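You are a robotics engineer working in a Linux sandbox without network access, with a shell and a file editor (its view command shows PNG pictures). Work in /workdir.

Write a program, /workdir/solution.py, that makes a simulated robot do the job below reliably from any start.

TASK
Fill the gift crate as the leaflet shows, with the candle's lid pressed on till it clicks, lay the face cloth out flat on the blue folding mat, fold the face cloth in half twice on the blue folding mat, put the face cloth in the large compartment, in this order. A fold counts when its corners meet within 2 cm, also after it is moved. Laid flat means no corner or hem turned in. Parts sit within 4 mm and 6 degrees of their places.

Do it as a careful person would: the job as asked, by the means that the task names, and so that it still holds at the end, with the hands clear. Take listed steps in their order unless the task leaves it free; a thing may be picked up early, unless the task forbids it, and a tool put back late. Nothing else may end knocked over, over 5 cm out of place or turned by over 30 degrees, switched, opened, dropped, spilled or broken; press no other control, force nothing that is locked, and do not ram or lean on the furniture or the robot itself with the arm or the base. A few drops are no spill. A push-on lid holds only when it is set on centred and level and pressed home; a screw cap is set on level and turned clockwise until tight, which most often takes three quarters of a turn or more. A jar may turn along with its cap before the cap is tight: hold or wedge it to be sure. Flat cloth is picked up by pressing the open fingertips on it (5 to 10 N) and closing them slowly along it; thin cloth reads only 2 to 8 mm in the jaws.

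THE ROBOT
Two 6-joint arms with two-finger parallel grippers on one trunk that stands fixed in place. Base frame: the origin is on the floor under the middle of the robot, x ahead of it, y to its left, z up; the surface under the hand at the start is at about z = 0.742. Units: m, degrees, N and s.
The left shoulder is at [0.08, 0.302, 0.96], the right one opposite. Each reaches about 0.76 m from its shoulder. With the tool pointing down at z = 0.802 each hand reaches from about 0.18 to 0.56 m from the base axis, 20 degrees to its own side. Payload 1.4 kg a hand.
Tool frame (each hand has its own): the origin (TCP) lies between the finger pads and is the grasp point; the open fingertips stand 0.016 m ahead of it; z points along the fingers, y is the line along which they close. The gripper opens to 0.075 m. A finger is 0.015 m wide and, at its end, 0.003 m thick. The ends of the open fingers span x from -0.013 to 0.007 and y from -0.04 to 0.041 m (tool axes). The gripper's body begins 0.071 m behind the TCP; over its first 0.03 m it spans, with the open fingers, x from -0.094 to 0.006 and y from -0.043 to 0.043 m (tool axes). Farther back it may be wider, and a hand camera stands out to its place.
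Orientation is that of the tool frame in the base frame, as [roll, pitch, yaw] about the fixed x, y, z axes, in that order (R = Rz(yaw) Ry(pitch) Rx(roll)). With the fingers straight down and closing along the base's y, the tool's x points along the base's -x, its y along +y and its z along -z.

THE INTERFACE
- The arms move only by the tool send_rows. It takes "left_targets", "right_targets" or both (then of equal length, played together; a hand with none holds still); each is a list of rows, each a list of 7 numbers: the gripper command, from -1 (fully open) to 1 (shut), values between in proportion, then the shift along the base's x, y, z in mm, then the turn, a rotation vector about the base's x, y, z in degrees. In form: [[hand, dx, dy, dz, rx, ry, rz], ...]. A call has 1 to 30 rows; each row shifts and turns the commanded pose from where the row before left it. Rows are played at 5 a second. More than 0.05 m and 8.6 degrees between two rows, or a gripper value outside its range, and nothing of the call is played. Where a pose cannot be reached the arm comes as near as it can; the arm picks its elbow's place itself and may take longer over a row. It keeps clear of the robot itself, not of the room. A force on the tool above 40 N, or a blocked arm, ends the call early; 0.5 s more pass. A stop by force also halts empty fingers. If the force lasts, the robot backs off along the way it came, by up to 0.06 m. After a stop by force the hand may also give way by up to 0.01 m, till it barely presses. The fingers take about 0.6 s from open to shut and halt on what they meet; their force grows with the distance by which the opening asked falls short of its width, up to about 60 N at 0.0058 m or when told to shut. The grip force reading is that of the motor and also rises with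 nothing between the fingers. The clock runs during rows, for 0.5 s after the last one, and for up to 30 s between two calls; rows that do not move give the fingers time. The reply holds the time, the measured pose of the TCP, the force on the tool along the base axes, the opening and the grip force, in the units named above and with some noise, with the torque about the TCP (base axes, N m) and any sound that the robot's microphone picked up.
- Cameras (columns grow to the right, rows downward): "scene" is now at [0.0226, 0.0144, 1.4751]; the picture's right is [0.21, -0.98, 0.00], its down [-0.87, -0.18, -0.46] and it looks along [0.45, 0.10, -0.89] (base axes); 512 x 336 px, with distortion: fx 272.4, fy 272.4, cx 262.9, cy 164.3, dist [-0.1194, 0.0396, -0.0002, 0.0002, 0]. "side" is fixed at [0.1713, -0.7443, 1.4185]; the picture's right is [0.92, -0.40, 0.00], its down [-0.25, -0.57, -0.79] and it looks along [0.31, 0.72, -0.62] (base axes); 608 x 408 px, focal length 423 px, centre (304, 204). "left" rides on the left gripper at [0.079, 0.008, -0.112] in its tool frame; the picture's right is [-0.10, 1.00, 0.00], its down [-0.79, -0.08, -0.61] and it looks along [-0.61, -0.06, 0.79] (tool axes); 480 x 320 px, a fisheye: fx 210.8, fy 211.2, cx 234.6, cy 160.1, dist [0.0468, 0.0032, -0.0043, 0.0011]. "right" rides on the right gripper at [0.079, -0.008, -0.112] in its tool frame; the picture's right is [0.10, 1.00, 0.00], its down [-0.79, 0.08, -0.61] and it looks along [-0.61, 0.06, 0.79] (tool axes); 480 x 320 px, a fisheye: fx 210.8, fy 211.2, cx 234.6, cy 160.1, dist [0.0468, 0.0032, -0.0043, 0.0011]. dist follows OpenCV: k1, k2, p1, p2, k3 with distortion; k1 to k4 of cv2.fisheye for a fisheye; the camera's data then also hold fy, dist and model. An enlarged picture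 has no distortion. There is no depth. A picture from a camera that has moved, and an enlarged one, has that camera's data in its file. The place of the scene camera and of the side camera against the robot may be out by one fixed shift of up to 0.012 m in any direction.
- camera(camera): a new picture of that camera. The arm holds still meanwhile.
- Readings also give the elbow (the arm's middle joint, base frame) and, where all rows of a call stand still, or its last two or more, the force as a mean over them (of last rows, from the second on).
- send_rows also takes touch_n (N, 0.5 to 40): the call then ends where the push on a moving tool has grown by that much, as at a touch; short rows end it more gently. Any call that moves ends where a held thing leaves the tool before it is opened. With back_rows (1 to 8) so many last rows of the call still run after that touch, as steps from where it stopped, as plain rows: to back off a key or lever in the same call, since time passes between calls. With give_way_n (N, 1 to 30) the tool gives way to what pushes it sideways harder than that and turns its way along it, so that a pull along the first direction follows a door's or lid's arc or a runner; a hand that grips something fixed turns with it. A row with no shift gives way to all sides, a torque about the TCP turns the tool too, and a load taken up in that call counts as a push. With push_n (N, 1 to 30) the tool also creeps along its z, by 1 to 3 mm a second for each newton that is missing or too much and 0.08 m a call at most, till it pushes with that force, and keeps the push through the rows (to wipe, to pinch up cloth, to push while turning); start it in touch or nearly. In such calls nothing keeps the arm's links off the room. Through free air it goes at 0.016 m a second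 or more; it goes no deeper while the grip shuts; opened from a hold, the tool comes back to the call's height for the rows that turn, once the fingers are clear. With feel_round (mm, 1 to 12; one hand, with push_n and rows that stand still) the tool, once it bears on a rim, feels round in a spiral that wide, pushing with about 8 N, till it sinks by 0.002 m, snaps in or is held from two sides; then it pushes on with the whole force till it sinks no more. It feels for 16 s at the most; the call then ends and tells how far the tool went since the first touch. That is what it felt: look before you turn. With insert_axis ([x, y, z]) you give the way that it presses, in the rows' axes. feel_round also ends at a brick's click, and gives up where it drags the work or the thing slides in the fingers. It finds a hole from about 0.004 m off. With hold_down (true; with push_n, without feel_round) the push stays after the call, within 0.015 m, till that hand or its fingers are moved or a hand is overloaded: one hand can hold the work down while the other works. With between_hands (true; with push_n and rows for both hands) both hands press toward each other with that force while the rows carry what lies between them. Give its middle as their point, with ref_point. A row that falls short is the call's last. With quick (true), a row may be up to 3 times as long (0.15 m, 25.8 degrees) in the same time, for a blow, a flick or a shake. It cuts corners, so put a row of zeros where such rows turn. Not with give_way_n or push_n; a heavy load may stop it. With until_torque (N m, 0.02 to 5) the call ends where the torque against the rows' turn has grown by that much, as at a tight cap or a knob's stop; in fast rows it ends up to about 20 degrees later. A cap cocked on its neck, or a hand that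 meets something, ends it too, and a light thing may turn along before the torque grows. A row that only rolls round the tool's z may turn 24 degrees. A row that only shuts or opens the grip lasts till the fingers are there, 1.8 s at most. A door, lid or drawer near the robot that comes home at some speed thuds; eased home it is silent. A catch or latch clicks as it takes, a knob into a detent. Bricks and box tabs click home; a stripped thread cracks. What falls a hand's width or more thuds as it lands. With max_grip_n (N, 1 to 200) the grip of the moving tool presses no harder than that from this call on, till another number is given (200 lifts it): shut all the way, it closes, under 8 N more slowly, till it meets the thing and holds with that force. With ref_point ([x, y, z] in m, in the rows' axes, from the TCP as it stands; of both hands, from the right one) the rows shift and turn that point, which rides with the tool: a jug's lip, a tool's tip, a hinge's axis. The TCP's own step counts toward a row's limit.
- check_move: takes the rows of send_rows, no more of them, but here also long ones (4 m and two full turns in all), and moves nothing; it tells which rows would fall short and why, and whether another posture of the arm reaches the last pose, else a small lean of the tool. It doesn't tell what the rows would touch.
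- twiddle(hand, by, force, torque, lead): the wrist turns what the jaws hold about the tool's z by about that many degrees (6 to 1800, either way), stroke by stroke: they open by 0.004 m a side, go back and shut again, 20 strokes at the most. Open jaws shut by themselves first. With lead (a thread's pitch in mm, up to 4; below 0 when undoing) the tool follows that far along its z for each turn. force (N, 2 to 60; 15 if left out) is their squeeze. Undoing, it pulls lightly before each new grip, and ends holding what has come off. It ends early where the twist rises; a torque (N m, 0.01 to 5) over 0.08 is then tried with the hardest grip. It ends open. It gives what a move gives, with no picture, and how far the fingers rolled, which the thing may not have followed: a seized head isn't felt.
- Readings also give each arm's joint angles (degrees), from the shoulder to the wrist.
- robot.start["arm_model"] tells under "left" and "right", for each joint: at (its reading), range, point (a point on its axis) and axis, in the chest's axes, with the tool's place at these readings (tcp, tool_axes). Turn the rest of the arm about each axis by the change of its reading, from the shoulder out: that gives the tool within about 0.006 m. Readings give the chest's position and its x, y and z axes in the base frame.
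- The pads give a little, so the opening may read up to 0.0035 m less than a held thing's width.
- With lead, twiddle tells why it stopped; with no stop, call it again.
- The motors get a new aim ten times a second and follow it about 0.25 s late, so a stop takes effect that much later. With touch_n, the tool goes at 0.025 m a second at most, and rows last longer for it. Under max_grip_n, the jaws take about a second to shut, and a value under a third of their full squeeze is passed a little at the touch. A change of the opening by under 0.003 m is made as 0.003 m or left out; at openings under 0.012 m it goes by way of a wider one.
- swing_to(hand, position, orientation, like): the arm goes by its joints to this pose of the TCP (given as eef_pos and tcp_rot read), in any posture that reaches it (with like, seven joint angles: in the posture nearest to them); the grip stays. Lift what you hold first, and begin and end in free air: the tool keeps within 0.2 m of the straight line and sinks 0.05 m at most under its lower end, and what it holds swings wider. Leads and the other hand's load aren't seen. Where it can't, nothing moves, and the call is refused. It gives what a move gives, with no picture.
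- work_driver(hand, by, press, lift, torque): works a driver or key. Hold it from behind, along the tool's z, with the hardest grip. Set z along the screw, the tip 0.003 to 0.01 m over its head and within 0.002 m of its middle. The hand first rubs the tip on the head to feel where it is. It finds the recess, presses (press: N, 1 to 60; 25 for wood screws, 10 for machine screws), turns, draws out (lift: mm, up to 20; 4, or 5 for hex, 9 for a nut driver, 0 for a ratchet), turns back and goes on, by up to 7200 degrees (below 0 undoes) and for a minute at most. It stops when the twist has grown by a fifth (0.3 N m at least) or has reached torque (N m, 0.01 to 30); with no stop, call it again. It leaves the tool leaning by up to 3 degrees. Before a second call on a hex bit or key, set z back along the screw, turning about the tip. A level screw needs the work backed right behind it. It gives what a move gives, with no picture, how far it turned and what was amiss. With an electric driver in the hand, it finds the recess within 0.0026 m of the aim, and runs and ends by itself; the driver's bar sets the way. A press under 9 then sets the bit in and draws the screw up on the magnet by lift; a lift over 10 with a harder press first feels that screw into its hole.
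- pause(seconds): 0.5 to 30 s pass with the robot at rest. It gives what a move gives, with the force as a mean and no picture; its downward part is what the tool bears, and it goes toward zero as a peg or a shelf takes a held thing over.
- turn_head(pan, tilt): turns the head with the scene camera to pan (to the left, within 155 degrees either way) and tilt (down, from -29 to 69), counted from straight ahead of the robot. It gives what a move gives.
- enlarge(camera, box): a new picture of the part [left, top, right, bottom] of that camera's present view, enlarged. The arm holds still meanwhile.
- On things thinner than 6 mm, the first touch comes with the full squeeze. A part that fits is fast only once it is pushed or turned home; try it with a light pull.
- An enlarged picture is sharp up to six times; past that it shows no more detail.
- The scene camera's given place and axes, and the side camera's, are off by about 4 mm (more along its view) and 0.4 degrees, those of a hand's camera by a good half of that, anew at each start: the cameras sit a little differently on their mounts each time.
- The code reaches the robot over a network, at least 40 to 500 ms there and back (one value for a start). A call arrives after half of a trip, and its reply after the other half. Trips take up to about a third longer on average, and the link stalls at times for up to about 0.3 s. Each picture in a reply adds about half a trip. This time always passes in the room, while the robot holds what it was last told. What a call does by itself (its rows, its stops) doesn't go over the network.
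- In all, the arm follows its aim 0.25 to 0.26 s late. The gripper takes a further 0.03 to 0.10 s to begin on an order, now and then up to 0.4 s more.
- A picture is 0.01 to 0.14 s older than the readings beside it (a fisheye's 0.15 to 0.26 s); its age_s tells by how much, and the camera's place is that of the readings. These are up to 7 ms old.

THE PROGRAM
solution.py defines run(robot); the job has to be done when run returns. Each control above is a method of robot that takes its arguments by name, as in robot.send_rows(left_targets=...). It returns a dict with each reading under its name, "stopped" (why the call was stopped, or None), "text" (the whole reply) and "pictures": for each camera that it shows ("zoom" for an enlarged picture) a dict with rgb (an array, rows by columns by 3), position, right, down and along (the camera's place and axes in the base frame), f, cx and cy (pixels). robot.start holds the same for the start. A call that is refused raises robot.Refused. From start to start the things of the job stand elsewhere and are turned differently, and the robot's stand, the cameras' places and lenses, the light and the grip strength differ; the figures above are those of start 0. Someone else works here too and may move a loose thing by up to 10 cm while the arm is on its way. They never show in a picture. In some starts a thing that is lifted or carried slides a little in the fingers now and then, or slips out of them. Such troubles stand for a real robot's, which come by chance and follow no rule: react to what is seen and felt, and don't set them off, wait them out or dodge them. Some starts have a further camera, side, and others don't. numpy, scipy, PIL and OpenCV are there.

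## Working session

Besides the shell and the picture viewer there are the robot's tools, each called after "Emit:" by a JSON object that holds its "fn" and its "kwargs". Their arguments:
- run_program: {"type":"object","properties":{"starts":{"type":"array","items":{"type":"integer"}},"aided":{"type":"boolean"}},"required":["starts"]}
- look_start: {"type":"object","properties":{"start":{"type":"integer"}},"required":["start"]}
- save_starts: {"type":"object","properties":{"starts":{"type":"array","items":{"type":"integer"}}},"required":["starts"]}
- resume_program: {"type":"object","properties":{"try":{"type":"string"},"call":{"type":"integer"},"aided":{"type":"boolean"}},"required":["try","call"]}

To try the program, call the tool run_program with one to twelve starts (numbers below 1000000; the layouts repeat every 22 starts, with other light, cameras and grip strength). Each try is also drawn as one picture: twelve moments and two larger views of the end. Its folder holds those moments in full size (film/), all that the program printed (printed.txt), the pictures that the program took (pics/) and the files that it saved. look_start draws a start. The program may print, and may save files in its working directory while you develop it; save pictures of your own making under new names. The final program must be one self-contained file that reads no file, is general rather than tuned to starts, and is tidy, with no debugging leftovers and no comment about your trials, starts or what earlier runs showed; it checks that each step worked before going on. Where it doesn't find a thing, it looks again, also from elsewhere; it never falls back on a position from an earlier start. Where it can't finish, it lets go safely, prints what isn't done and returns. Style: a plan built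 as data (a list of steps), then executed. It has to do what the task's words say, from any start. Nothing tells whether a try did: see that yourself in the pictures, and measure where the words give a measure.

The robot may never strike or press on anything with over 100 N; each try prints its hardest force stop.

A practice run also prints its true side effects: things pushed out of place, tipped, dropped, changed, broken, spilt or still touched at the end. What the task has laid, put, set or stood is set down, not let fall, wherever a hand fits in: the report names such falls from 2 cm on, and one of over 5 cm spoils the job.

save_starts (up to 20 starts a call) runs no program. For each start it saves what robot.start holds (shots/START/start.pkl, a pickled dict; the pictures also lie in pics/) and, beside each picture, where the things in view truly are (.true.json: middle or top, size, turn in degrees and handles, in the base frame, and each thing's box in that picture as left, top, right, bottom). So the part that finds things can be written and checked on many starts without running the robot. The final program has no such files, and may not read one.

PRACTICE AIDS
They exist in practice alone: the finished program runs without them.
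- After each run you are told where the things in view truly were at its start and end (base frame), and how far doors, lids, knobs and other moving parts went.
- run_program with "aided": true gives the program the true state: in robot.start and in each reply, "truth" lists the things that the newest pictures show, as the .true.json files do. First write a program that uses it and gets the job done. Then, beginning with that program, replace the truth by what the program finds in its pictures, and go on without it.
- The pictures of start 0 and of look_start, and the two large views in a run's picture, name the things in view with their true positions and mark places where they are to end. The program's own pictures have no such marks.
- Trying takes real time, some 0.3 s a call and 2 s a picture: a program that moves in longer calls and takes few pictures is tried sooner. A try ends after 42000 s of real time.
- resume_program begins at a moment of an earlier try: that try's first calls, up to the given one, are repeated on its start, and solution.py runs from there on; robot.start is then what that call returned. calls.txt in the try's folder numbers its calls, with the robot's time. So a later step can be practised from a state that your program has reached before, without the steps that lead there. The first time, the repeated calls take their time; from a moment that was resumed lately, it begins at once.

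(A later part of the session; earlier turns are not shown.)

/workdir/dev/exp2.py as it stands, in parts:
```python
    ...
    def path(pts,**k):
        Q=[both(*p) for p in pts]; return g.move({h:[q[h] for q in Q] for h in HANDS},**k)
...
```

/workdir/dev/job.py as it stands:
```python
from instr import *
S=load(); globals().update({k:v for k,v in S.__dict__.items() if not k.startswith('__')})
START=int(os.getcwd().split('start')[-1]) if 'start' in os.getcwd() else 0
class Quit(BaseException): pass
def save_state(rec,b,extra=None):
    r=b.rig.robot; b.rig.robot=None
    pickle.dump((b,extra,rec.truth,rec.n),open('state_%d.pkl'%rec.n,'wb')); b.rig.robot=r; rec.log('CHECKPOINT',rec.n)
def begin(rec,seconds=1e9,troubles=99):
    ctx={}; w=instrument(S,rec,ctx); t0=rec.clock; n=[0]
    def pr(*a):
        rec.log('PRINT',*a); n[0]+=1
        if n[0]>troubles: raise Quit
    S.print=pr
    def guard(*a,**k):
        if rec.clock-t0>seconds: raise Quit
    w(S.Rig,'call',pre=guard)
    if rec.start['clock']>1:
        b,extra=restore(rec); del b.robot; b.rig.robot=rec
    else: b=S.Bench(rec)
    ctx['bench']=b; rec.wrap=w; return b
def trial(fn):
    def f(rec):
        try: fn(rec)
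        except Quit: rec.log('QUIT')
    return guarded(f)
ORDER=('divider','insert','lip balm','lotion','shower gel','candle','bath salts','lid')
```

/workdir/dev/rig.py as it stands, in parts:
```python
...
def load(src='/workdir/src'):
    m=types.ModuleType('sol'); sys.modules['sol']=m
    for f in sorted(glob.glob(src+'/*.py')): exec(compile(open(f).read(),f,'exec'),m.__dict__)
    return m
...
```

View /workdir/runs/055_start874/film.png

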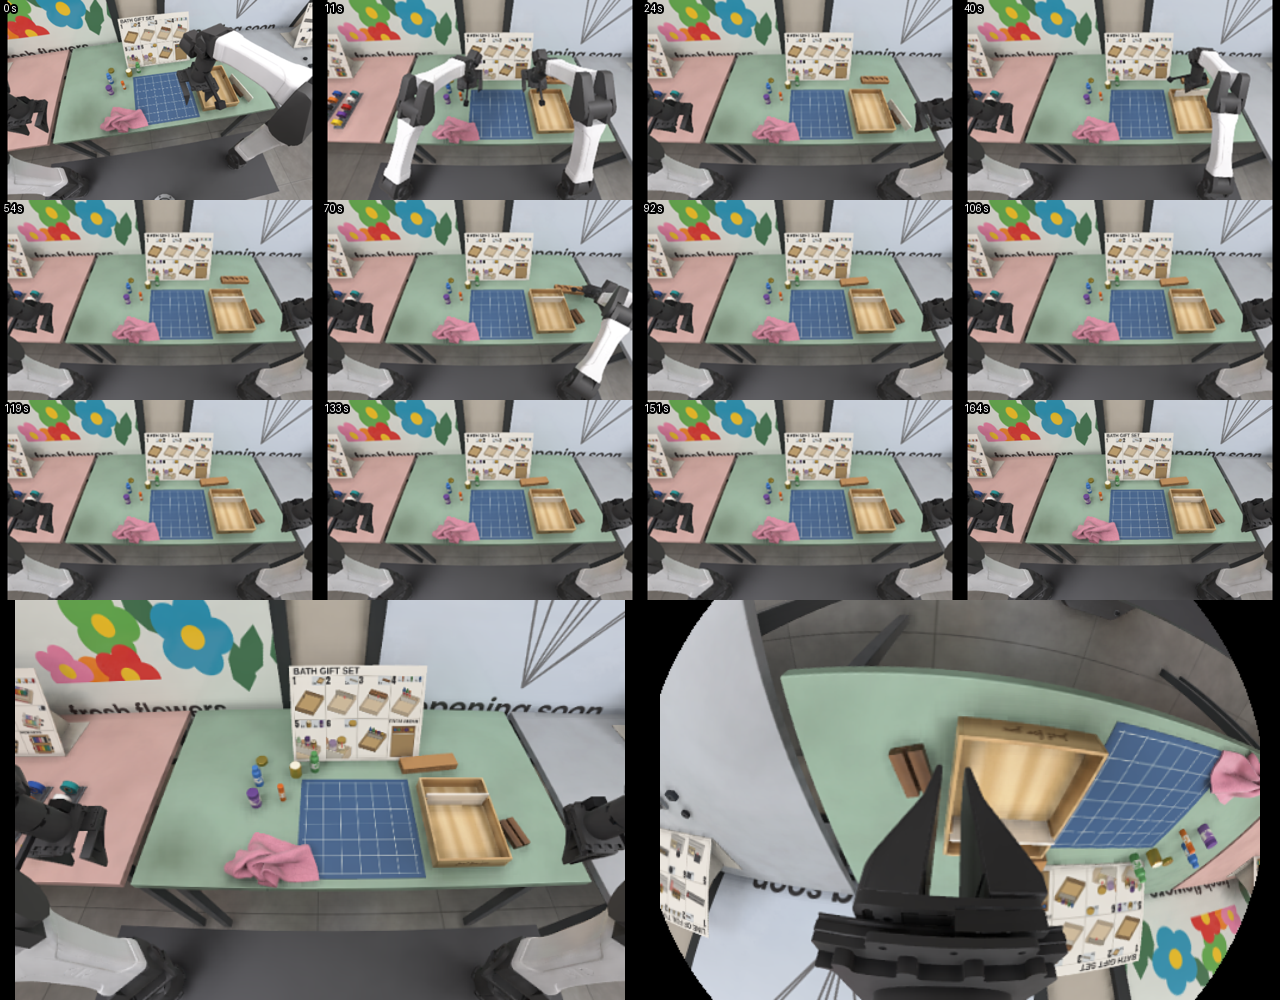

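```bash
cd /workdir; cat src/e_plan.py; sed -n 120,200p src/c_parts.py; ls runs/055_start874
```

```text
# ---------------------------------------------------------------- planning

TIP = np.array([0.003, 0.0, 0.0145])
TRUNK_X, TRUNK_Z = 0.168, 0.9

# sections of a finger in the tool's axes, in millimetres: z, front x, back x, thickness
FINGER = ((14.5, 6, -3, 2.5), (9, 7, -8.5, 4), (4, 7, -13, 5), (-3, 7, -20, 6), (-11, 7, -27, 8),
          (-20, 9, -36, 11), (-30, 11, -46, 17), (-40, 14, -60, 24), (-55, 18, -88, 31))


def hand_balls(hand):
    """Balls that cover the shut hand: their centres, their radii, and how they move as the jaws open."""
    balls = [(x, side * thick / 2, z, thick / 2, side / 2) for z, front, back, thick in FINGER
             for x in np.linspace(back + thick / 2.5, front - thick / 2.5, 5) for side in (-1, 1)]
    balls += [(-44 + 40 * np.cos(angle), 38 * np.sin(angle), -81, 10, 0) for angle in np.arange(14) * np.pi / 7]
    balls += [(-44, 0, z, 34, 0) for z in (-105, -145, -185)] + [(x, 0, -126, 9, 0) for x in (10, 35, 60)]
    balls += [(84, y - 8 * SIDE[hand], -124, 15, 0) for y in (-7, 7)]
    balls = np.array(balls, float)
    centres = balls[:, :3] / 1000
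    return centres, balls[:, 3] / 1000 + 0.025 * np.maximum(norm(centres) - 0.03, 0), balls[:, 4:] * EY


HAND_BALLS = {hand: hand_balls(hand) for hand in HANDS}


def gaps_to(things, points, radii):
    """How far each ball is from the nearest of the things, up to 0.03."""
    radii = np.broadcast_to(radii, points.shape[:-1])
    gaps = np.full(radii.shape, 0.03)
    for thing in things:
        near = (np.abs(thing.pose.local(points) - thing.middle) - thing.half).max(-1) < radii + 0.03
        gaps[near] = np.minimum(gaps[near], thing.distance(points[near]) - radii[near])
    return gaps


def hand_clearance(arm, poses, widths, things):
    """For each tool pose, the least gap of the fingers to the things, and of the rest of the hand also to table and trunk."""
    centres, radii, opens = HAND_BALLS[arm.hand]
    points = poses(centres + np.reshape(widths, (-1, 1, 1)) * opens)
    gaps, ends = gaps_to(things, points, radii), centres[:, 2] > -0.025
    x, z = points[..., 0] - arm.errors[9], points[..., 2]
    room = np.minimum(z - MAT_Z, np.maximum(x - TRUNK_X, z - TRUNK_Z)) - radii
    return gaps[:, ends].min(1), np.minimum(gaps, room)[:, ~ends].min(1)


def hand_gaps(poses):
    """For each pair of tool poses, given by hand, how near the two hands come to each other."""
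    left, right = (poses[hand](HAND_BALLS[hand][0]) for hand in HANDS)
    return (norm(left[:, :, None] - right[:, None]) - HAND_BALLS["left"][1][:, None] - HAND_BALLS["right"][1]).min((1, 2))


def awkwardness(arm, poses, widths, things, rise):
    """A cost for each tool pose: infinite where the arm can't hold it and rise from it, or the hand has no room."""
    margin = np.minimum(arm.margin(poses), arm.margin(poses.raised(rise)))
    costs, fine = np.full(len(margin), np.inf), margin > 0.3
    if fine.any():
        poses = poses[fine]
        fingers, body = hand_clearance(arm, poses, np.broadcast_to(widths, fine.shape)[fine], things)
        twist = np.abs(arm.chain.inverse(poses)[0] - arm.chain.limits.mean(1))[:, 4:].sum(1)
        costs[fine] = np.where((fingers > -0.001) & (body > -0.002), 0, np.inf) + 0.25 * twist ** 2 + (
            np.exp(-margin[fine, None] / (4, 16)).sum(1) * 2 + 4 * np.exp(-fingers / 0.002) + 6 * np.exp(-body / 0.006))
    return costs


def fingertips_at(point, heading, tilt, roll=0.0):
    """The tool's pose with the fingertips at the point, set forward so that the pads bear right above it."""
    axes = attitude(heading, tilt, roll)
    return Pose(point + 0.00019 * np.clip(tilt - 21, -34, 34) * direction(heading) - axes @ TIP, axes)


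@dataclass
class Hold:
    """The tool's pose and tilt in a part's frame, the width between the jaws, and how much wider they may open."""
    tool: Pose
    tilt: float
    width: float
    spare: float
    cost: float


def hold_at(point, heading, tilt, width, spare, cost):
    """A hold from lengths in millimetres."""
    return Hold(fingertips_at(np.array(point) / 1000, heading, tilt), tilt, width / 1000, spare / 1000,
                cost + ((tilt - 15) / 40) ** 2)


# where round parts may be taken: height of the fingertips, width there, and a cost for a poor grip
GRIPS = {"shower gel": ((70.5, 18.6, 0.6), (46, 28, 0), (36, 28, 0.3)),
         "lotion": ((70.5, 18.6, 0.6), (46, 28, 0), (36, 28, 0.3)),
         "lip balm": ((58, 18, 0.6), (50, 18, 0), (36, 18, 0.3)),
         "bath salts": ((53, 34, 0.8), (47, 34, 0), (34, 34, 0.3)),
         "candle": ((38, 35.2, 3), (28, 38, 0.6), (24, 38, 0)),
         "lid": ((6.5, 39.2, 1.5), (4, 39.2, 0))}

# where shut fingertips take hold of a part to slide it over the table, how far it may be slid, and how far they bear down
HOOKS = {"crate": ([(-0.106, 0, 0.030), (-0.106, 0.075, 0.030)], 0.042, 0.0),
         "insert": ([(x / 1000, 0, 0.020) for x, radius in HOLES.values() if radius > 12], 0.12, 0.0),
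         "lid": (np.array([(8, 0, 13), (2, 12, 13), (2, -12, 13), (0, 0, 13), (-8, 0, 13), (-14, 0, 13)]) / 1000, 0.06, 0.012)}


def hooks_of(part):
    """A fallen divider or insert is pushed by one of its ends, a fallen round part is drawn by its upper side."""
    if not part.fallen:
        return HOOKS.get(part.name, ([], 0, 0))
    if not part.round:
        return [part.middle + side * 0.106 * EX for side in (-1, 1)], 0.12, 0.004
    top = part.half[0] * unit(at_height(part.pose.R[2], 0))
    return [part.middle * along + about(UP, turn) @ top for along in (1, 0.5, 1.5) for turn in (-45, 0, 45)], 0.06, 0.008


def roll_of(part):
    """By how many degrees, in quarter turns, the part has rolled over about its length."""
    return 90 * round(np.degrees(np.arctan2(*part.pose.R[2, 1:])) / 90)


def end_holds(part, roll):
    """Holds from above near the ends of a long box that has rolled over so far."""
    turn = about(EX, -roll)
    top, width = Pose(part.middle + turn[:, 2] * part.half, turn), 2000 * abs(turn[:, 1] @ part.half)
    holds = [hold_at((x, 0, -deep), heading, tilt, width, spare, ((abs(x) - 55) / 20) ** 2 + (6 - deep) / 5 + (20 - spare) / 4)
             for x in (-80, -65, -50, -35, 35, 50, 65, 80) for deep in (4, 11) for heading in (0, 180)
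             for tilt in range(-10, 61, 10) for spare in (12, 20)]
    return [replace(hold, tool=top @ hold.tool) for hold in holds]


FACE_HOLDS = [hold_at((x, 0, 34), 0, tilt, 6, 22, ((x + 35) / 15) ** 2) for x in range(-50, 41, 15) for tilt in range(-40, 51, 10)]


def lowest_tip(tool, width):
    return tool(TIP)[2] - abs(tool.R[2, 1]) * width / 2


def holds_of(part):
    """The ways to hold the part, and the turns that leave it looking the same."""
    tilts = range(-10, 71, 5)
    if part.round:
        tilts = range(-175, 181, 5) if part.fallen else tilts
        holds = [hold_at((0, 0, z), 0, tilt, width, 16, cost) for z, width, cost in GRIPS[part.name] for tilt in tilts]
        return holds, range(0, 360, 10)
    if part.fallen:
        holds = end_holds(part, roll_of(part))
        return [hold for hold in holds if lowest_tip(part.pose @ hold.tool, hold.width + hold.spare) > TABLE_Z - 0.003], (0,)
    if part.name == "divider":
        return FACE_HOLDS, (0, 180)
    webs, tilts = ((-56.4, 12, 1.5), (-8, 32, 0), (46.4, 11, 1)), np.r_[0:30:5, 30:56:2.5]
    return ([hold_at((x, 0, 16), heading, tilt, width, 14, cost)
             for x, width, cost in webs for heading in (-90, 90) for tilt in tilts[tilts <= 45]]
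            + [hold_at((x, 0, 12), heading, tilt, 52, 18, (x / 70) ** 2)
               for x in range(-75, 76, 25) for heading in (0, 180) for tilt in tilts]), (0,)


@dataclass
class Carry:
    """One carry of a part: the arm, its hold, the tool's pose in the part's frame, and where the part goes."""
    arm: Arm
    hold: Hold
    grip: Pose
    place: Pose
    final: bool


class Planner:
    """Rates the ways to take and place one part among the other things. After failed tries it favours other holds."""

    def __init__(self, part, arms, things, failures=0):
        self.part, self.arms, self.things = part, arms, things
        holds, turns = holds_of(part)
        centres, radii, _ = HAND_BALLS["right"]
        self.holds = [hold for hold in holds if (part.distance(part.pose(hold.tool(centres))) > radii)[centres[:, 2] < -0.07].all()]
        self.grips = (stack([level((0, 0, 0), turn) for turn in turns] * len(self.holds))
                      @ stack([hold.tool for hold in self.holds for _ in turns]))
        self.tilts = np.array([hold.tilt for hold in self.holds])
        self.widths, self.spares, self.costs = np.repeat(
            [(hold.width, hold.spare, hold.cost / 2) for hold in self.holds], len(turns), 0).T
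        self.costs += np.clip(failures - 1, 0, 3) * (np.random.default_rng(failures).random(len(self.costs)) < 0.93)

    def rate(self, hand, pose, entries=None):
        """For each hold, the least cost and the grip that has it, with the part at the pose.

        A pose in a seat comes with the two poses from which the part enters it, with one or the other end first.
        """
        even = np.abs((pose @ self.grips).R[:, 2, 1]) < (0.12 if self.part.round else 0.7)
        arm, grips, widths, costs = self.arms[hand], self.grips[even], self.widths[even], np.where(even, self.costs, np.inf)
        if entries is None:
            costs[even] += awkwardness(arm, pose @ grips, widths + self.spares[even], self.things, 0.02)
        else:
            tools = entries[np.int_(grips.R[:, 0, 0] <= 0)] @ grips
            costs[even] += (awkwardness(arm, pose @ grips, widths + 0.004, self.things, 0)
                            + awkwardness(arm, tools, widths, self.things, 0.012) + np.clip(14 - arm.margin(tools), 0, 9) / 2)
        costs = costs.reshape(len(self.holds), -1)
        return costs.min(1), self.grips[np.arange(len(costs)) * costs.shape[1] + costs.argmin(1)]

    def cost_to_take(self, pose):
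        return min(self.rate(hand, pose)[0].min() for hand in HANDS)

    def carry(self, goal, entries, tilts, stages):
        """The first carry on the cheapest way to the goal, or None.

        The part may be retaken at the stages; its last hold should be tilted within the given span.
        """
        poses = [self.part.pose] + stages
        rated = [{hand: self.rate(hand, pose) for hand in HANDS} for pose in poses]
        seat = self.rate("right", goal, entries)
        seat[0][:] += 2 * np.abs(self.tilts - np.clip(self.tilts, *tilts))
        best = [(np.inf, None)] * len(poses)
        for i in list(range(len(poses))) * 2 + [0]:
            ends = [(hand, poses[j], rated[j][hand], best[j][0] + 2)
                    for j in range(1, len(poses)) for hand in HANDS if j != i]
            for hand, pose, (costs, grips), onward in [("right", goal, seat, 0.0)] + ends:
                totals = rated[i][hand][0] + costs + onward
                k = totals.argmin()
                if totals[k] < best[i][0]:
                    grip = rated[i][hand][1][k]
                    place = pose @ grips[k] @ grip.inv()
                    best[i] = totals[k], Carry(self.arms[hand], self.holds[k], grip, place, pose is goal)
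        return best[0][1]

    def hand_over(self):
        """The carry that takes the fallen part up, and the one with which the other hand takes it over from its top; or None."""
        part, rolled = self.part, roll_of(self.part)
        holds = [hold for hold in end_holds(part, 0) if hold.cost < 1.5 and hold.spare > 0.015] if part.holes else [
            replace(hold, tool=level((0, 0, 0), turn) @ hold.tool) for hold in FACE_HOLDS if hold.cost < 1.5 for turn in (0, 180)]
        grips = stack([hold.tool for hold in holds])
        turns = [about(EX, rolled * share) for share in (0.22, 0.5, 0.78)]
        if abs(rolled) > 90:
            turns = [about(EY, pitch) @ about(EX, roll) for pitch in (-35, 0, 35) for roll in (-90, 90)]
        places = stack([Pose((x, 0, 0.88), about(UP, yaw) @ turn) for x in (0.36, 0.42) for yaw in range(0, 360, 20) for turn in turns])
        best, least = None, np.inf
        for giver, taker in (self.arms.values(), reversed(self.arms.values())):
            taking, edge_grips = self.rate(giver.hand, part.pose)
            receiving = np.array([awkwardness(taker, places @ hold.tool, 0.04, [], 0.04) + hold.cost for hold in holds])
            for i in np.argsort(taking)[:20]:
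                gaps = hand_gaps({giver.hand: stack([edge_grips[i]]), taker.hand: grips})
                costs = (taking[i] + awkwardness(giver, places @ edge_grips[i], FULL_OPENING, [], 0.04) + receiving
                         + np.where(gaps > 0.055, 0, np.inf)[:, None])
                j, k = np.unravel_index(costs.argmin(), costs.shape)
                if costs[j, k] < least:
                    least, best = costs[j, k], (Carry(giver, self.holds[i], edge_grips[i], places[k], False),
                                                Carry(taker, holds[j], grips[j], Pose(), False))
        return best


def trail(part, hook, shift):
    """The poses that the part slides through when its hook is drawn by the shift. Wedged in a hole, it turns little."""
    pose, inertia = part.pose, (part.half[0] ** 2 + part.half[1] ** 2) * (1.5 if part.holes else 0.25)
    for _ in range(12):
        lever = at_height(pose(hook) - pose(part.middle), 0) * (not part.round)
        turn = np.cross(lever, shift / 12) / (inertia + lever @ lever)
        pose = Pose(pose.p + shift / 12 + lever - rotation(turn) @ lever, rotation(turn) @ pose.R)
        yield pose


def least_room(part, things):
    """How near the part may come to the things as it is slid: hardly nearer than it is, if they are close already."""
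    gap = gaps_to(things, part.pose(part.hull), 0).min()
    return min(0.006, gap - 0.001, 1.5 * gap)


def plan_slide(part, arms, things, cost_at, gain):
    """The arm, first tool pose, shift and end of a slide that lowers cost_at by at least the gain, or None."""
    hooks, farthest, down = hooks_of(part)
    arm = min(arms.values(), key=lambda arm: norm(part.pose.p - arm.chain.base))
    room, best, least = least_room(part, things), None, cost_at(part.pose) - gain
    for hook in hooks if least > 2 else []:
        out = bearing(part.pose(hook) - arm.chain.base)
        tools = stack([fingertips_at(part.pose(hook), out, tilt, roll)
                       for tilt in np.arange(0, 76, 2.5) for roll in (-110, -90, -65, -45, 0, 45, 65, 90, 110)])
        first = awkwardness(arm, tools, 0, things, 0.03)
        tools, first = tools[first < np.inf], first[first < np.inf]
        lever = at_height(part.pose(hook) - part.pose(part.middle), 0)
        ways = [-unit(lever)] if part.fallen and not part.round else [
            way for way in map(direction, range(90, 271, 18)) if part.name != "crate" or way @ unit(lever) > 0.92]
        for way in ways if len(first) else []:
            # the fingertips slip over a round part as they draw it, so they had best begin at its trailing side
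            slipping = part.round * 200 * max(0, way @ lever + 0.012)
            for step, pose in enumerate(trail(part, hook, farthest * way), 1):
                if gaps_to(things, pose(part.hull), 0).min() < room:
                    break
                if step % 3 == 0:
                    shift = way * farthest * step / 12
                    costs = first + sum(awkwardness(arm, tools.shifted(shift * s - down / 2 * UP), 0, things, 0) for s in (0.5, 1))
                    total = costs.min() / 6 + step / 12 + slipping + cost_at(pose)
                    if total < least:
                        best, least = (arm, tools[costs.argmin()], shift, pose), total
    return best


def plan_drag(part, arms, things, spot):
    """The arm, the width of its jaws, the tool's pose and the shift that take the lying part nearer to the spot, or None."""
    middle, hull, room = part.pose(part.middle), part.pose(part.hull), least_room(part, things)
    shifts = [length * direction(angle) for length in (0.04, 0.08, 0.12) for angle in range(0, 360, 30)]
    shifts = [shift for shift in shifts if norm(middle + shift - spot) < norm(middle - spot)
              and gaps_to(things, hull + np.linspace(0 * shift, shift, 9)[:, None], 0).min() > room]
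    best, least = None, np.inf
    for arm, width, along in product(arms.values(), np.linspace(2 * part.half[0] + 0.012, FULL_OPENING, 3), (0, -0.6, 0.6)):
        axes = np.array([attitude(bearing(middle - arm.chain.base) + turn, tilt, roll)
                         for turn in (-30, 0, 30) for tilt in range(0, 66, 5) for roll in range(-120, 121, 15)])
        tips = part.pose(part.middle * (1 + along)) + 0.004 * axes[:, :, 2]
        tools = Pose(tips - axes @ TIP, axes)[tips[:, 2] - np.abs(axes[:, 2, 1]) * width / 2 > MAT_Z]
        skew = np.abs(tools.R[:, :, 1] @ part.pose.R[:, 2])
        first = awkwardness(arm, tools, width, things + [part], 0.03) + 8 * skew * np.sqrt(1 - skew ** 2 + 1e-9)
        tools, first = tools[np.argsort(first)[:12]], np.sort(first)[:12]
        for shift in shifts if (first < np.inf).any() else []:
            costs = first + 4 * abs(along) + 30 * norm(middle + shift - spot)
            costs += sum(awkwardness(arm, tools.shifted(shift * s), width, things, 0.03) for s in (0.5, 1)) / 4
            if costs.min() < least:
                best, least = (arm, width, tools[costs.argmin()], shift), costs.min()
    return best


@dataclass
class Station:
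    """A point of a stroke with cloth.

    It gives the place of the fingertips (the lower one's height), the bearing from the inner to the outer finger,
    how far the tips lean that way, by how many degrees these two may give, the width of the jaws,
    and the hand's best tilt about the line between the fingers, with its leeway.
    """
    point: np.ndarray
    facing: float
    lean: float = 0.0
    give: tuple = (30, 30)
    width: float = 0.004
    tilt: tuple = (20, 35)


def plan_stroke(arm, stations, things):
    """The cost and the tool's poses of the way that keeps closest to the stations; the cost is infinite if there is none."""
    def turns(axis, angles):
        return np.array([about(axis, angle) for angle in angles])

    def clear(a, b):
        centres, radii, _ = HAND_BALLS[arm.hand]
        body, way = centres[:, 2] < -0.07, stack([a.toward(b, share) for share in np.linspace(0, 1, 9)])
        return gaps_to(things, way(centres[body]), radii[body]).min() > 0.007

    def follow(heading):
        total, poses, before = 0.0, [], None
        for station in stations:
            spans = [np.linspace(-give, give, 7 if give else 1) for give in station.give] + [np.arange(-20, 60, 7.5)]
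            axes = (turns(UP, station.facing + spans[0])[:, None, None] @ turns(-EY, station.lean + spans[1])[:, None]
                    @ np.array([attitude(heading, tilt) for tilt in spans[2]])).reshape(-1, 3, 3)
            choices = np.stack(np.meshgrid(*spans, indexing="ij"), -1).reshape(-1, 3)
            tools = Pose(station.point - axes @ TIP + np.abs(axes[:, 2, 1:2]) * station.width / 2 * UP, axes)
            costs = awkwardness(arm, tools, station.width, things, -0.006)
            costs += norm((choices - (0, 0, station.tilt[0])) / (25, 25, station.tilt[1])) ** 2
            costs += 0 if before is None else norm((choices - before) / 25) ** 2
            best = next((i for i in np.argsort(costs)[:40] if clear(poses[-1] if poses else tools[i].raised(0.07), tools[i])), None)
            if best is None or costs[best] == np.inf:
                return np.inf, poses
            total, before = total + costs[best], choices[best]
            poses.append(tools[best])
        return total / len(stations), poses

    return min(map(follow, (-90, 90)), key=lambda way: way[0])


def plan_way(arm, target, things):
    """Tool poses, a row apart, of the lowest way to the target that keeps the hand and its load clear."""
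    def between(a, b, stride):
        q_a, q_b = arm.joints_for(a)[0], arm.joints_for(b)[0]
        middle = arm.pose_at((q_a + q_b) / 2)
        length = max(max(norm(end.p - middle.p), end.angle_to(middle) / 175) for end in (a, b))
        return [arm.pose_at(q) for q in np.linspace(q_a, q_b, int(2 * length / stride + 1.95))]

    start, width = arm.aim, max(arm.opening, 0.06 * (arm.load is None))
    for lift in np.arange(0, 0.2, 0.015):
        a, b = (end.at_height(max(end.p[2], min(start.p[2], target.p[2]) + lift)) for end in (start, target))
        poses = stack(between(a, b, 0.015))
        gap = np.min(hand_clearance(arm, poses, width, things))
        if arm.load:
            points = poses(arm.held(arm.load.hull))
            gap = min(gap, gaps_to(things, points, 0.004).min(), points[..., 2].min() - MAT_Z)
        if gap > 0.014 and poses.p[:, 2].min() > MAT_Z + 0.025:
            break
    return [pose for ends in ((start, a), (a, b), (b, target)) for pose in between(*ends, 0.04)[1:]]
            outline = outline[~self.blocks(pose, points, 2 * points - eye)]
        edges = np.concatenate([outline] + [solid.rim(1, spacing) for solid in self.rims])
        points = pose(edges[:, :3])
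        hidden = self.blocks(pose, points, eye)
        for other in others:
            hidden |= other.blocks(other.pose.shifted(shift), points, eye)
        return points[~hidden], edges[~hidden, 3:] @ pose.R.T


HOLDER_FLOOR = 0.005
CRATE_FLOOR = 0.006
COMPARTMENT = np.array([-0.034, 0, 0])

# for each item: its hole's place along the insert, and the hole's radius, in millimetres
HOLES = {"shower gel": (-74.2, 14.8), "lotion": (-38.6, 14.8), "lip balm": (-8.0, 9.8),
         "bath salts": (25.6, 17.8), "candle": (69.2, 19.8)}


def make_parts():
    bottle = [cylinder(14, (0, 60)), cylinder(9.3, (68, 82))]
    shoulder = [cylinder(13.9, (50, 64)), cylinder(11.5, (60, 69))]
    candle = [cylinder(19, (0, 36))]
    walls = [solid for s in (-1, 1) for solid in (
        box((s * 131, s * 137), 102, (0, 46)), box(137, (s * 96, s * 102), (0, 46)),
        box((58.5, 62.5), (s * 91, s * 97), (0, 46)), box((69.5, 73.5), (s * 91, s * 97), (0, 46)))]
    return {part.name: part for part in (
        Part("crate", "wood", walls + [box(137, 102, (0, 6))], [box(137, 102, (0, 46))], [box(131, 96, (6, 46))]),
        Part("divider", "white", [box(95, 3, (0, 52))]),
        Part("insert", "cork", [box(94.5, 26, (0, 26))],
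             rims=[cylinder(radius, (12, 26), x) for x, radius in HOLES.values()],
             holes=[cylinder(radius, (12, 60), x) for x, radius in HOLES.values()]),
        Part("shower gel", "blue", bottle + shoulder, bottle, rings(14, 21.5, 45.7)),
        Part("lotion", "green", bottle + shoulder, bottle, rings(14, 21.5, 45.7)),
        Part("lip balm", "orange", [cylinder(9, (0, 68))], rims=rings(9, 19.3, 41.5, 49.5)),
        Part("bath salts", "purple", [cylinder(17, (0, 62))], rims=rings(17, 20.1, 42, 49.8)),
        Part("candle", "gold", candle + [cylinder(17.6, (30, 44))], candle, [cylinder(16.4, (40, 44))]),
        Part("lid", "gold", [cylinder(19.6, (0, 12.7))]))}


# ---------------------------------------------------------------- finding parts in pictures

@dataclass
class Sighting:
    """A fitted pose, the share of the part's visible edge points that bear it out, and how many there are."""
    pose: Pose
    quality: float
    points: int

    @property
    def evidence(self):
        return (self.quality - 0.45) * min(self.points, 260)


def best_of(sightings):
    return max(filter(None, sightings), key=lambda sighting: sighting.evidence, default=None)


def doubt(across, height, lean, yaw):
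    """Covariance of a shift in millimetres and a turn in degrees about a part's middle, in the room's axes."""
    return np.diag(np.r_[np.array([across, across, height]) / 1000, np.radians([lean, lean, yaw])] ** 2 + 1e-12)


def displaced(part, pose, twist):
    middle, turn = pose(part.middle), rotation(twist[3:])
    return Pose(turn @ (pose.p - middle) + middle + twist[:3], turn @ pose.R)


def edge_profiles(view, part, guess, twist, others, spread):
    """Searches across each visible edge of the part.

    Gives how a twist moves the edges, in pixels, and for every offset searched the way to the nearest edge seen.
    """
    pose = displaced(part, guess, twist)
    points, along = part.edges(pose, view.pose.p, others, twist[:3] * bool(part.seated_in))
    pixels = view.project(points)
    keep = view.contains(pixels, 4) & ~view.lookup(view.fingers, pixels)
    points, along, pixels = points[keep], along[keep], pixels[keep]
    if len(points) < 20:
        return None, None
    tangent = unit(view.project(points + 1e-4 * along) - pixels)
    normal = tangent[:, ::-1] * (1, -1)
calls.pkl
calls.txt
film
film.png
lags.txt
log.txt
outlines.pkl
pics
printed.txt
solution.py
state_23.pkl
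state_44.pkl
tracks.pkl
```

```bash
cd /workdir; sed -n 75,86p runs/055_start874/log.txt | cut -c1-220; sed -n 205,220p runs/055_start874/log.txt | cut -c1-220; cat runs/055_start874/calls.txt | sed -n 50,60p | cut -c1-200; cat dev/mock.py; cat dev/drops.py; ls dev
```

```text
[51 74s]  PICK insert right hd -6 tilt 43 -> hd 30 tilt 42 tip [-8.  -4.1 16. ] w 0.032 final False
[52 79s]    travel r [ 0.626 -0.565  0.797] m 13.3 lag [ 0.01  0.18  0.31 -1.03 -0.47  0.57] o 0.046
[53 79s]    track insert q 0.94 moved [-1.  -1.1  0.5] 0.3° err [ 0.4 -1.8 -1.5] yaw -0.1 lean 0.3/0
[54 81s]    guide r z 0.7672 off [0.2 0.3 0.1] [ 0.1 -0.1 -0. ] F [ 0. -0.  1.] o 0.046
[54 81s]  SEIZE
[55 82s]    grip {'right': (0.0, 0.0308, 35.1)}
[55 82s]  SET_DOWN
[56 85s]   ! send_rows stopped in row 10 (right hand): the held thing left the tool; the commanded pose is now the measured one []
[56 85s] PRINT insert: a hand was stopped on its way: stopped in row 10 (right hand): the held thing left the tool; the commanded pose is now the measured one
[56 85s]  FREE_HANDS
[58 87s]    grip {'right': (0.012, 0.0122, 0.1)}
[60 89s]  FIND crate
[76 92s]    track insert q 0.31 moved [-3.6 -3.5  5.4] 2.2° err [ 49.5 220.1  22.2] yaw 13.6 lean 87.9/0
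[76 92s]    track insert q 0.47 moved [-1.5  1.   1.6] 1.1° err [ 53.5 223.6  17. ] yaw 14.0 lean 93.5/0
[76 92s]    track insert q 0.47 moved [-1.5  1.   1.6] 1.1° err [ 53.5 223.6  17. ] yaw 14.0 lean 93.5/0
[76 92s]    track insert q 0.30 moved [-1.9 -2.5  2.7] 1.6° err [ 54.1 218.1  17.1] yaw 12.9 lean 86.6/0
[76 92s]    track insert q 0.31 moved [-1.3  1.6  1.3] 1.8° err [ 55.6 217.9  15.4] yaw 14.2 lean 86.3/0
[76 92s]    track insert q 0.47 moved [-0.2  0.2  0.2] 0.6° err [ 55.  223.   15.3] yaw 13.8 lean 94.0/0
[76 92s]    track insert q 0.47 moved [-0.2  0.2  0.2] 0.6° err [ 55.  223.   15.3] yaw 13.8 lean 94.0/0
[76 92s]    track insert q 0.31 moved [-0.  0.  0.] 0.4° err [ 55.4 217.9  15.5] yaw 14.4 lean 86.0/0
[76 92s]    track insert q 0.30 moved [-0.2  0.4  0.2] 0.8° err [ 56.3 217.3  14.6] yaw 12.8 lean 85.9/0
[76 92s]    track insert q 0.47 moved [-0.  0.  0.] 0.1° err [ 55.  223.   15.3] yaw 13.8 lean 94.1/0
[76 92s]    track insert q 0.47 moved [-0.  0.  0.] 0.1° err [ 55.  223.   15.3] yaw 13.8 lean 94.1/0
[76 92s]    track insert q 0.34 moved [-0.1  0.   0.1] 0.1° err [ 54.9 223.   15.3] yaw 13.8 lean 85.9/0
[76 92s]    track insert q 0.33 moved [-0.1  0.   0.1] 0.1° err [ 54.9 223.   15.4] yaw 13.8 lean 85.9/0
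[76 92s]  STAND_UP
[76 92s] PRINT insert: there is no way to take the insert as it lies
[76 92s]  FREE_HANDS
50 74.5 s send_rows
51 74.5 s enlarge
52 78.8 s send_rows
53 78.9 s camera
54 80.8 s send_rows
55 82.4 s send_rows
56 85.3 s send_rows
57 86.4 s pause
58 87.4 s send_rows
59 88.4 s send_rows
60 89.2 s swing_to
"""kinematic dry run with perfect perception"""
import sys; sys.path.insert(0,'/workdir/dev')
from instr import *
import json
from scipy.spatial.transform import Rotation as Rot
def layout(i):
    T={}
    for f in glob.glob(f'/workdir/shots/{i}/pics/*.true.json'):
        for t in json.load(open(f))['things']: T[t['name']]=t
    return T
class Mock:
    Refused=RuntimeError
    def __init__(s,S,i,verbose):
        s.S=S; s.start=pickle.load(open(f'/workdir/shots/{i}/start.pkl','rb')); s.n=0; s.clock=0; s.truth={}; s.v=verbose; s.i=i
        s.P={h:S.read_pose(s.start,h) for h in S.HANDS}; s.o={h:.075 for h in S.HANDS}; s.stop={h:0 for h in S.HANDS}; s.worst=1
    def log(s,*a):
        t=' '.join(str(x) for x in a)
        if s.v or any(k in t for k in('SLIDE','PRINT','HIT')): print(s.i,'[%d %.0f]'%(s.n,s.clock),t)
    def reply(s):
        r=dict(stopped=None,text=s.__dict__.pop('snd',''),pictures={})
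        for h,P in s.P.items(): r.update({h+'_eef_pos':P.p,h+'_tcp_rot':Rot.from_matrix(P.R).as_euler('xyz',True),h+'_opening':s.o[h],h+'_wrist_force':[0,0,0],h+'_joint angles':0})
        return r
    def send_rows(s,**k):
        S=s.S; s.n+=1
        for h in S.HANDS:
            for r in k.get(h+'_targets',[]):
                assert S.norm(np.array(r[1:4]))<=50 and S.norm(np.array(r[4:]))<=8.6,r
                s.P[h]=S.Pose(s.P[h].p+np.array(r[1:4])/1000,S.rotation(np.radians(r[4:]))@s.P[h].R); s.o[h]=max((1-r[0])*.0375,s.stop[h])
                a=s.b.arms[h]; T=a.pose_at(a.chain.inverse(s.P[h])[0])
                for t in s.b.things(a.load):
                    f,b=S.hand_clearance(a,S.stack([T]),s.o[h],[t]); l=S.gaps_to([t],(T@a.held)(a.load.hull),0).min() if a.load and t.name!=S.FITS[a.load.name].host and t.name not in('holder','candle') else 1
                    if min(f[0]+.007*(s.o[h]<.001),b[0],l)<-.0025: s.log('HIT',h,t.name,f,b,l)
        s.clock+=.5+.2*max(len(k.get(h+'_targets',[])) for h in S.HANDS)
        if 'push_n' in k: s.snd='heard: snap'
        if 'feel_round' in k: s.P['right']=s.P['right'].raised(-.008)
        return s.reply()
    def swing_to(s,**k): return s.reply()
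    pause=swing_to
def dry(i,verbose=False,shift=0):
    S=load(); T=layout(i); m=Mock(S,i,verbose); b=m.b=S.Bench(m); os.chdir('/tmp')
    for a in b.arms.values(): a.errors[9]=shift/1000; a.errors[3]=np.radians(shift/4.4)
    S.GEAR_PLAY[:]=0
    for a in b.arms.values(): a.friction*=0
    S.track=lambda v,p,g,u,o=():S.Sighting(g,1.,100)
    S.Rig.look=lambda *a,**k:types.SimpleNamespace(pose=S.Pose())
    w=instrument(S,m,{}); b.mat=S.level(T['blue folding mat']['top'])
    w(S.Packer,'pick',pre=lambda self,p,c:m.stop.__setitem__(c.arm.hand,c.hold.width))
    w(S.Packer,'let_go',post=lambda r,self,a:m.stop.__setitem__(a.hand,0))
    for n,p in b.parts.items(): t=T[NAMES[n]]; p.pose=S.level(S.at_height(t['centre'],t['foot_top_z'][0]),t['yaw']+90*(n=='crate'))
    b.fixtures['holder'].pose=b.parts['divider'].pose.at_height(.74); b.fixtures['heap'].pose=S.level(S.at_height(T['face cloth']['centre'],.74))
    b.fixtures['leaflet'].pose=S.level(b.mat([.29+.08*(i==19),0,0]))@S.Pose(R=S.about(S.EY,15))
    b.rig.move(S.PARKED); k=S.Packer(b); t=time.process_time()
    try:
        for n in('divider','insert','lip balm','lotion','shower gel','candle','bath salts','lid'): k.pack(n)
    except S.Failed as e: print('FAILED',e)
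    print(i,'clock %.0f cpu %.1f'%(m.clock,time.process_time()-t))
if __name__=='__main__':
    if len(sys.argv)>2: dry(int(sys.argv[2]),True,float(sys.argv[1]))
    else:
        for i in eval(os.environ.get('L','range(22)')): dry(i,False,float(sys.argv[1]))
"""practice drops: opens the jaws at a random row of a carry"""
from clothlog import *
FINAL=[]
def arm_drops(rec,b,drops,p=.6,seed=0):
    rng=np.random.default_rng(START+seed); orig=S.Rig.call; seen={}
    def call(rig,control,**k):
        for h,a in rig.arms.items():
            rows=k.get(h+'_targets') if control=='send_rows' else None
            if rows and a.load and drops.get(a.load.name,0)>0 and len(rows)>=7 and np.abs(np.array(rows)[:,1:3].sum(0)).max()>50:
                n=a.load.name
                if FINAL[0]() or rng.random()<p:
                    drops[n]-=1; i=rng.integers(2,max(3,min(len(rows)-3,16))); g=max(-1,1-2*(a.opening+.007)/.075)
                    k={key:[list(r) for r in v[:i+3]] if key.endswith('targets') else v for key,v in k.items()}
                    for r in k[h+'_targets'][i:]: r[0]=g
                    orig(rig,control,**k); reply=orig(rig,'send_rows',**{h+'_targets':[[1,0,0,0,0,0,0]]*3})
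                    rec.log('DROP',n,h,'row',i,'of',len(rows),'at',a.pose.p.round(3)); return {**reply,'stopped':'the held thing left the tool'}
        return orig(rig,control,**k)
    S.Rig.call=call
def start(rec,seconds=900,troubles=20):
    b=begin(rec,seconds,troubles); k=S.Packer(b); FINAL[:]=[lambda:k.carry is not None and k.carry.final]
    if rec.start['clock']<1: b.calibrate(); b.survey()
    return b,k
def lies(rec,n):
    t=rec.truth[NAMES[n]]; c=rec.truth['gift crate']['centre']
    rec.log('LIES',n,'rel crate',((np.array(t['centre'])-(c[0],c[1],.74))*1000).round(),'yaw',t['yaw'],'tilt',t['tilt'],t['foot_top_z'])
__pycache__
appr.py
askew.py
att.py
base.py
build.py
cal.pkl
cal0.py
cal1.py
cand2.py
candstat.py
cl.py
clothlog.py
col.py
corn.py
corners.py
cq.py
cs.py
cv.py
cw.py
data.py
drops.py
dry.py
e46.py
e46b.py
e47.py
e48.py
e49.py
e50.py
e_plan_053_lidhooks.py
ed.py
ent.py
err35.pkl
est.py
exp1.py
exp2.py
f1.py
f1b.py
f1r.py
f2.py
f2p.py
fallback_032.py
fallback_049.py
fallback_052.py
fallen.py
farlie.py
fe.py
fe2.py
fe3.py
feat.py
fitp.py
flat.py
heaps.py
held.py
hue.py
inbox.py
ins.py
instr.py
jl.py
job.py
kp.py
kp2.py
lag.py
lag2.py
lag3.py
lag4.py
lagev.py
lagfit.npy
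lagfit.pkl
lagfit.py
land.py
last.sh
lay.py
leanstat.py
lg.sh
looks.py
meas.py
mkstate.py
mock.py
mockc.py
mont.py
mv.py
opt.py
pics.py
pk.py
presses.py
presses2.py
reach.py
recov.py
refit.py
reg.py
ridge.py
rig.py
rp.py
seam.py
seq.py
show.py
showp.py
slides.py
slips.py
sp.py
spots.py
st.py
story.py
stub.py
stw.py
sum.sh
t.py
t2.py
t3.py
t4.py
t587.py
tr.py
var.py
w1.py
wstory.py
x.py
x_crate.py
x_wedge.py
x_whole.py
```

```bash
cd /workdir; grep -n "insert q 0.[89]" runs/055_start874/log.txt | head -5 | cut -c1-200; cat dev/ins.py | head -40; cat dev/slips.py | head -30; python3 - <<'EOF'
import sys,pickle; sys.path.insert(0,'dev')
from instr import *
t=pickle.load(open('runs/055_start874/tracks.pkl','rb'))
print(type(t),len(t)); print(t[-1] if isinstance(t,list) else list(t)[:5])
EOF
```

```text
4:[23 24s]    spot insert q 0.91 err [ 0.4 -0.4 -0.5] yaw -0.5 lean 0.0/0
69:[46 63s]    track insert q 0.94 moved [ 0.2 -1.4 -1. ] 0.2° err [ 0.6 -1.8 -1.5] yaw -0.7 lean 0.1/0
74:[51 74s]    track insert q 0.95 moved [-9.2 -1.2 -1.5] 11.4° err [ 1.4 -0.6 -2. ] yaw -0.3 lean 0.0/0
77:[53 79s]    track insert q 0.94 moved [-1.  -1.1  0.5] 0.3° err [ 0.4 -1.8 -1.5] yaw -0.1 lean 0.3/0
118:[73 92s]    track insert q 0.90 moved [ 5.3 -2.6 -5.7] 0.2° err [ 71.1 222.4  -3.1] yaw 13.2 lean 179.8/0
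"""offline: the first tiles after a drop"""
from job import *
from show import sheet
from askew import err,draw
def scene(d,k=0):
    d='/workdir/runs/'+d.replace('_','_start'); C=calls(d); L=open(d+'/log.txt').read().split('\n')
    n=[int(l[1:].split()[0]) for l in L if 'DROP' in l][k]
    b=pickle.load(open(d+'/state_%d.pkl'%n,'rb'))[0]; V=[]; truth={}
    for c in C:
        if c[2].get('n',0)>n and c[2]['pictures'] and len(V)<12 and c[1]['camera']=='scene':
            r=unpack(c[2]); p=r['pictures']; V.append(b.rig.place_camera('scene',View(p.get('zoom',p.get('scene')),b.rig.gains['scene'])))
            truth.update({t['name']:t for t in r.get('truth',[])})
    truth['blue folding mat']=[x for x in C[0][2]['truth'] if x['name']=='blue folding mat'][0]
    for a in b.arms.values(): a.load=None
    cr=b.parts['crate']; b.settle(cr,track(V[0],cr,cr.pose,doubt(3,1,0,2),[]).pose)
    return b,truth,V[1:]
if __name__=='__main__':
    ims=[]
    for d in sys.argv[1:]:
        b,truth,V=scene(d); m=lambda v,lo,hi:(v.hsv[...,0]>lo)&(v.hsv[...,0]<hi)&(v.hsv[...,1]>.36)
        v=max(V[:4],key=lambda v:m(v,24,34).sum()); im=(np.clip(v.rgb,0,1)*255).astype(np.uint8)
        im[m(v,16,24)]=(0,0,255); im[m(v,24,33)]=(255,0,0); im[m(v,33,35)]=(255,255,0); im[m(v,35,37)]=(0,255,255); ims.append((d,im)); print(d,len(V),truth.get('cork insert'))
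    sheet(ims,'/workdir/view/a.png',4,420,400)
from rig import *
import re
from instr import NAMES
for d in sorted(glob.glob('/workdir/runs/0[1-9]*_start*')):
    if not os.path.exists(d+'/log.txt') or d.split('/')[-1]<(sys.argv[1] if len(sys.argv)>1 else '012'): continue
    L=open(d+'/log.txt').read()
    if 'left the tool' not in L: continue
    cur=None; ev=[]; picks=0
    for l in L.split('\n'):
        m=re.match(r'\[(\d+) (\d+)s\] +(\S+) ?(.*)',l)
        if not m: continue
        if m[3]=='PACK': cur=m[4]
        if m[3] in('SPREAD','PERFORM'): cur='cloth'
        if m[3] in('PICK','PERFORM'): picks+=1
        if m[3]=='!' and 'left the tool' in l: ev.append([int(m[1]),cur,picks,re.search(r'row (\d+)',l)[1],None,None])
    if os.path.exists(d+'/calls.pkl'):
      f=open(d+'/calls.pkl','rb'); crate=None
      while True:
        try: n,k,r=pickle.load(f)
        except Exception: break
        T={t['name']:t for t in r.get('truth',[])}; crate=np.array(T['gift crate']['centre']) if 'gift crate' in T else crate
        for e in ev:
            if r['n']==e[0]: h='left' if 'left hand' in r['stopped'] else 'right'; e[4]=h[0]+'%d'%(1000*(r[h+'_eef_pos'][2]-.74))
            if r['n']>e[0]+1 and e[5] is None and NAMES.get(e[1]) in T and r['pictures']: t=T[NAMES[e[1]]]; e[5]='%s t%d'%(((np.array(t['centre'])-[*crate[:2],.74])*1000).round().astype(int).tolist(),t['tilt'])
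    print(d.split('/')[-1].replace('start',''),picks,'picks:','; '.join('%s #%d row %s %s > %s'%tuple(e[1:]) for e in ev))
<class 'dict'> 10
['n', 'cam', 'gains', 'view', 'part']
```

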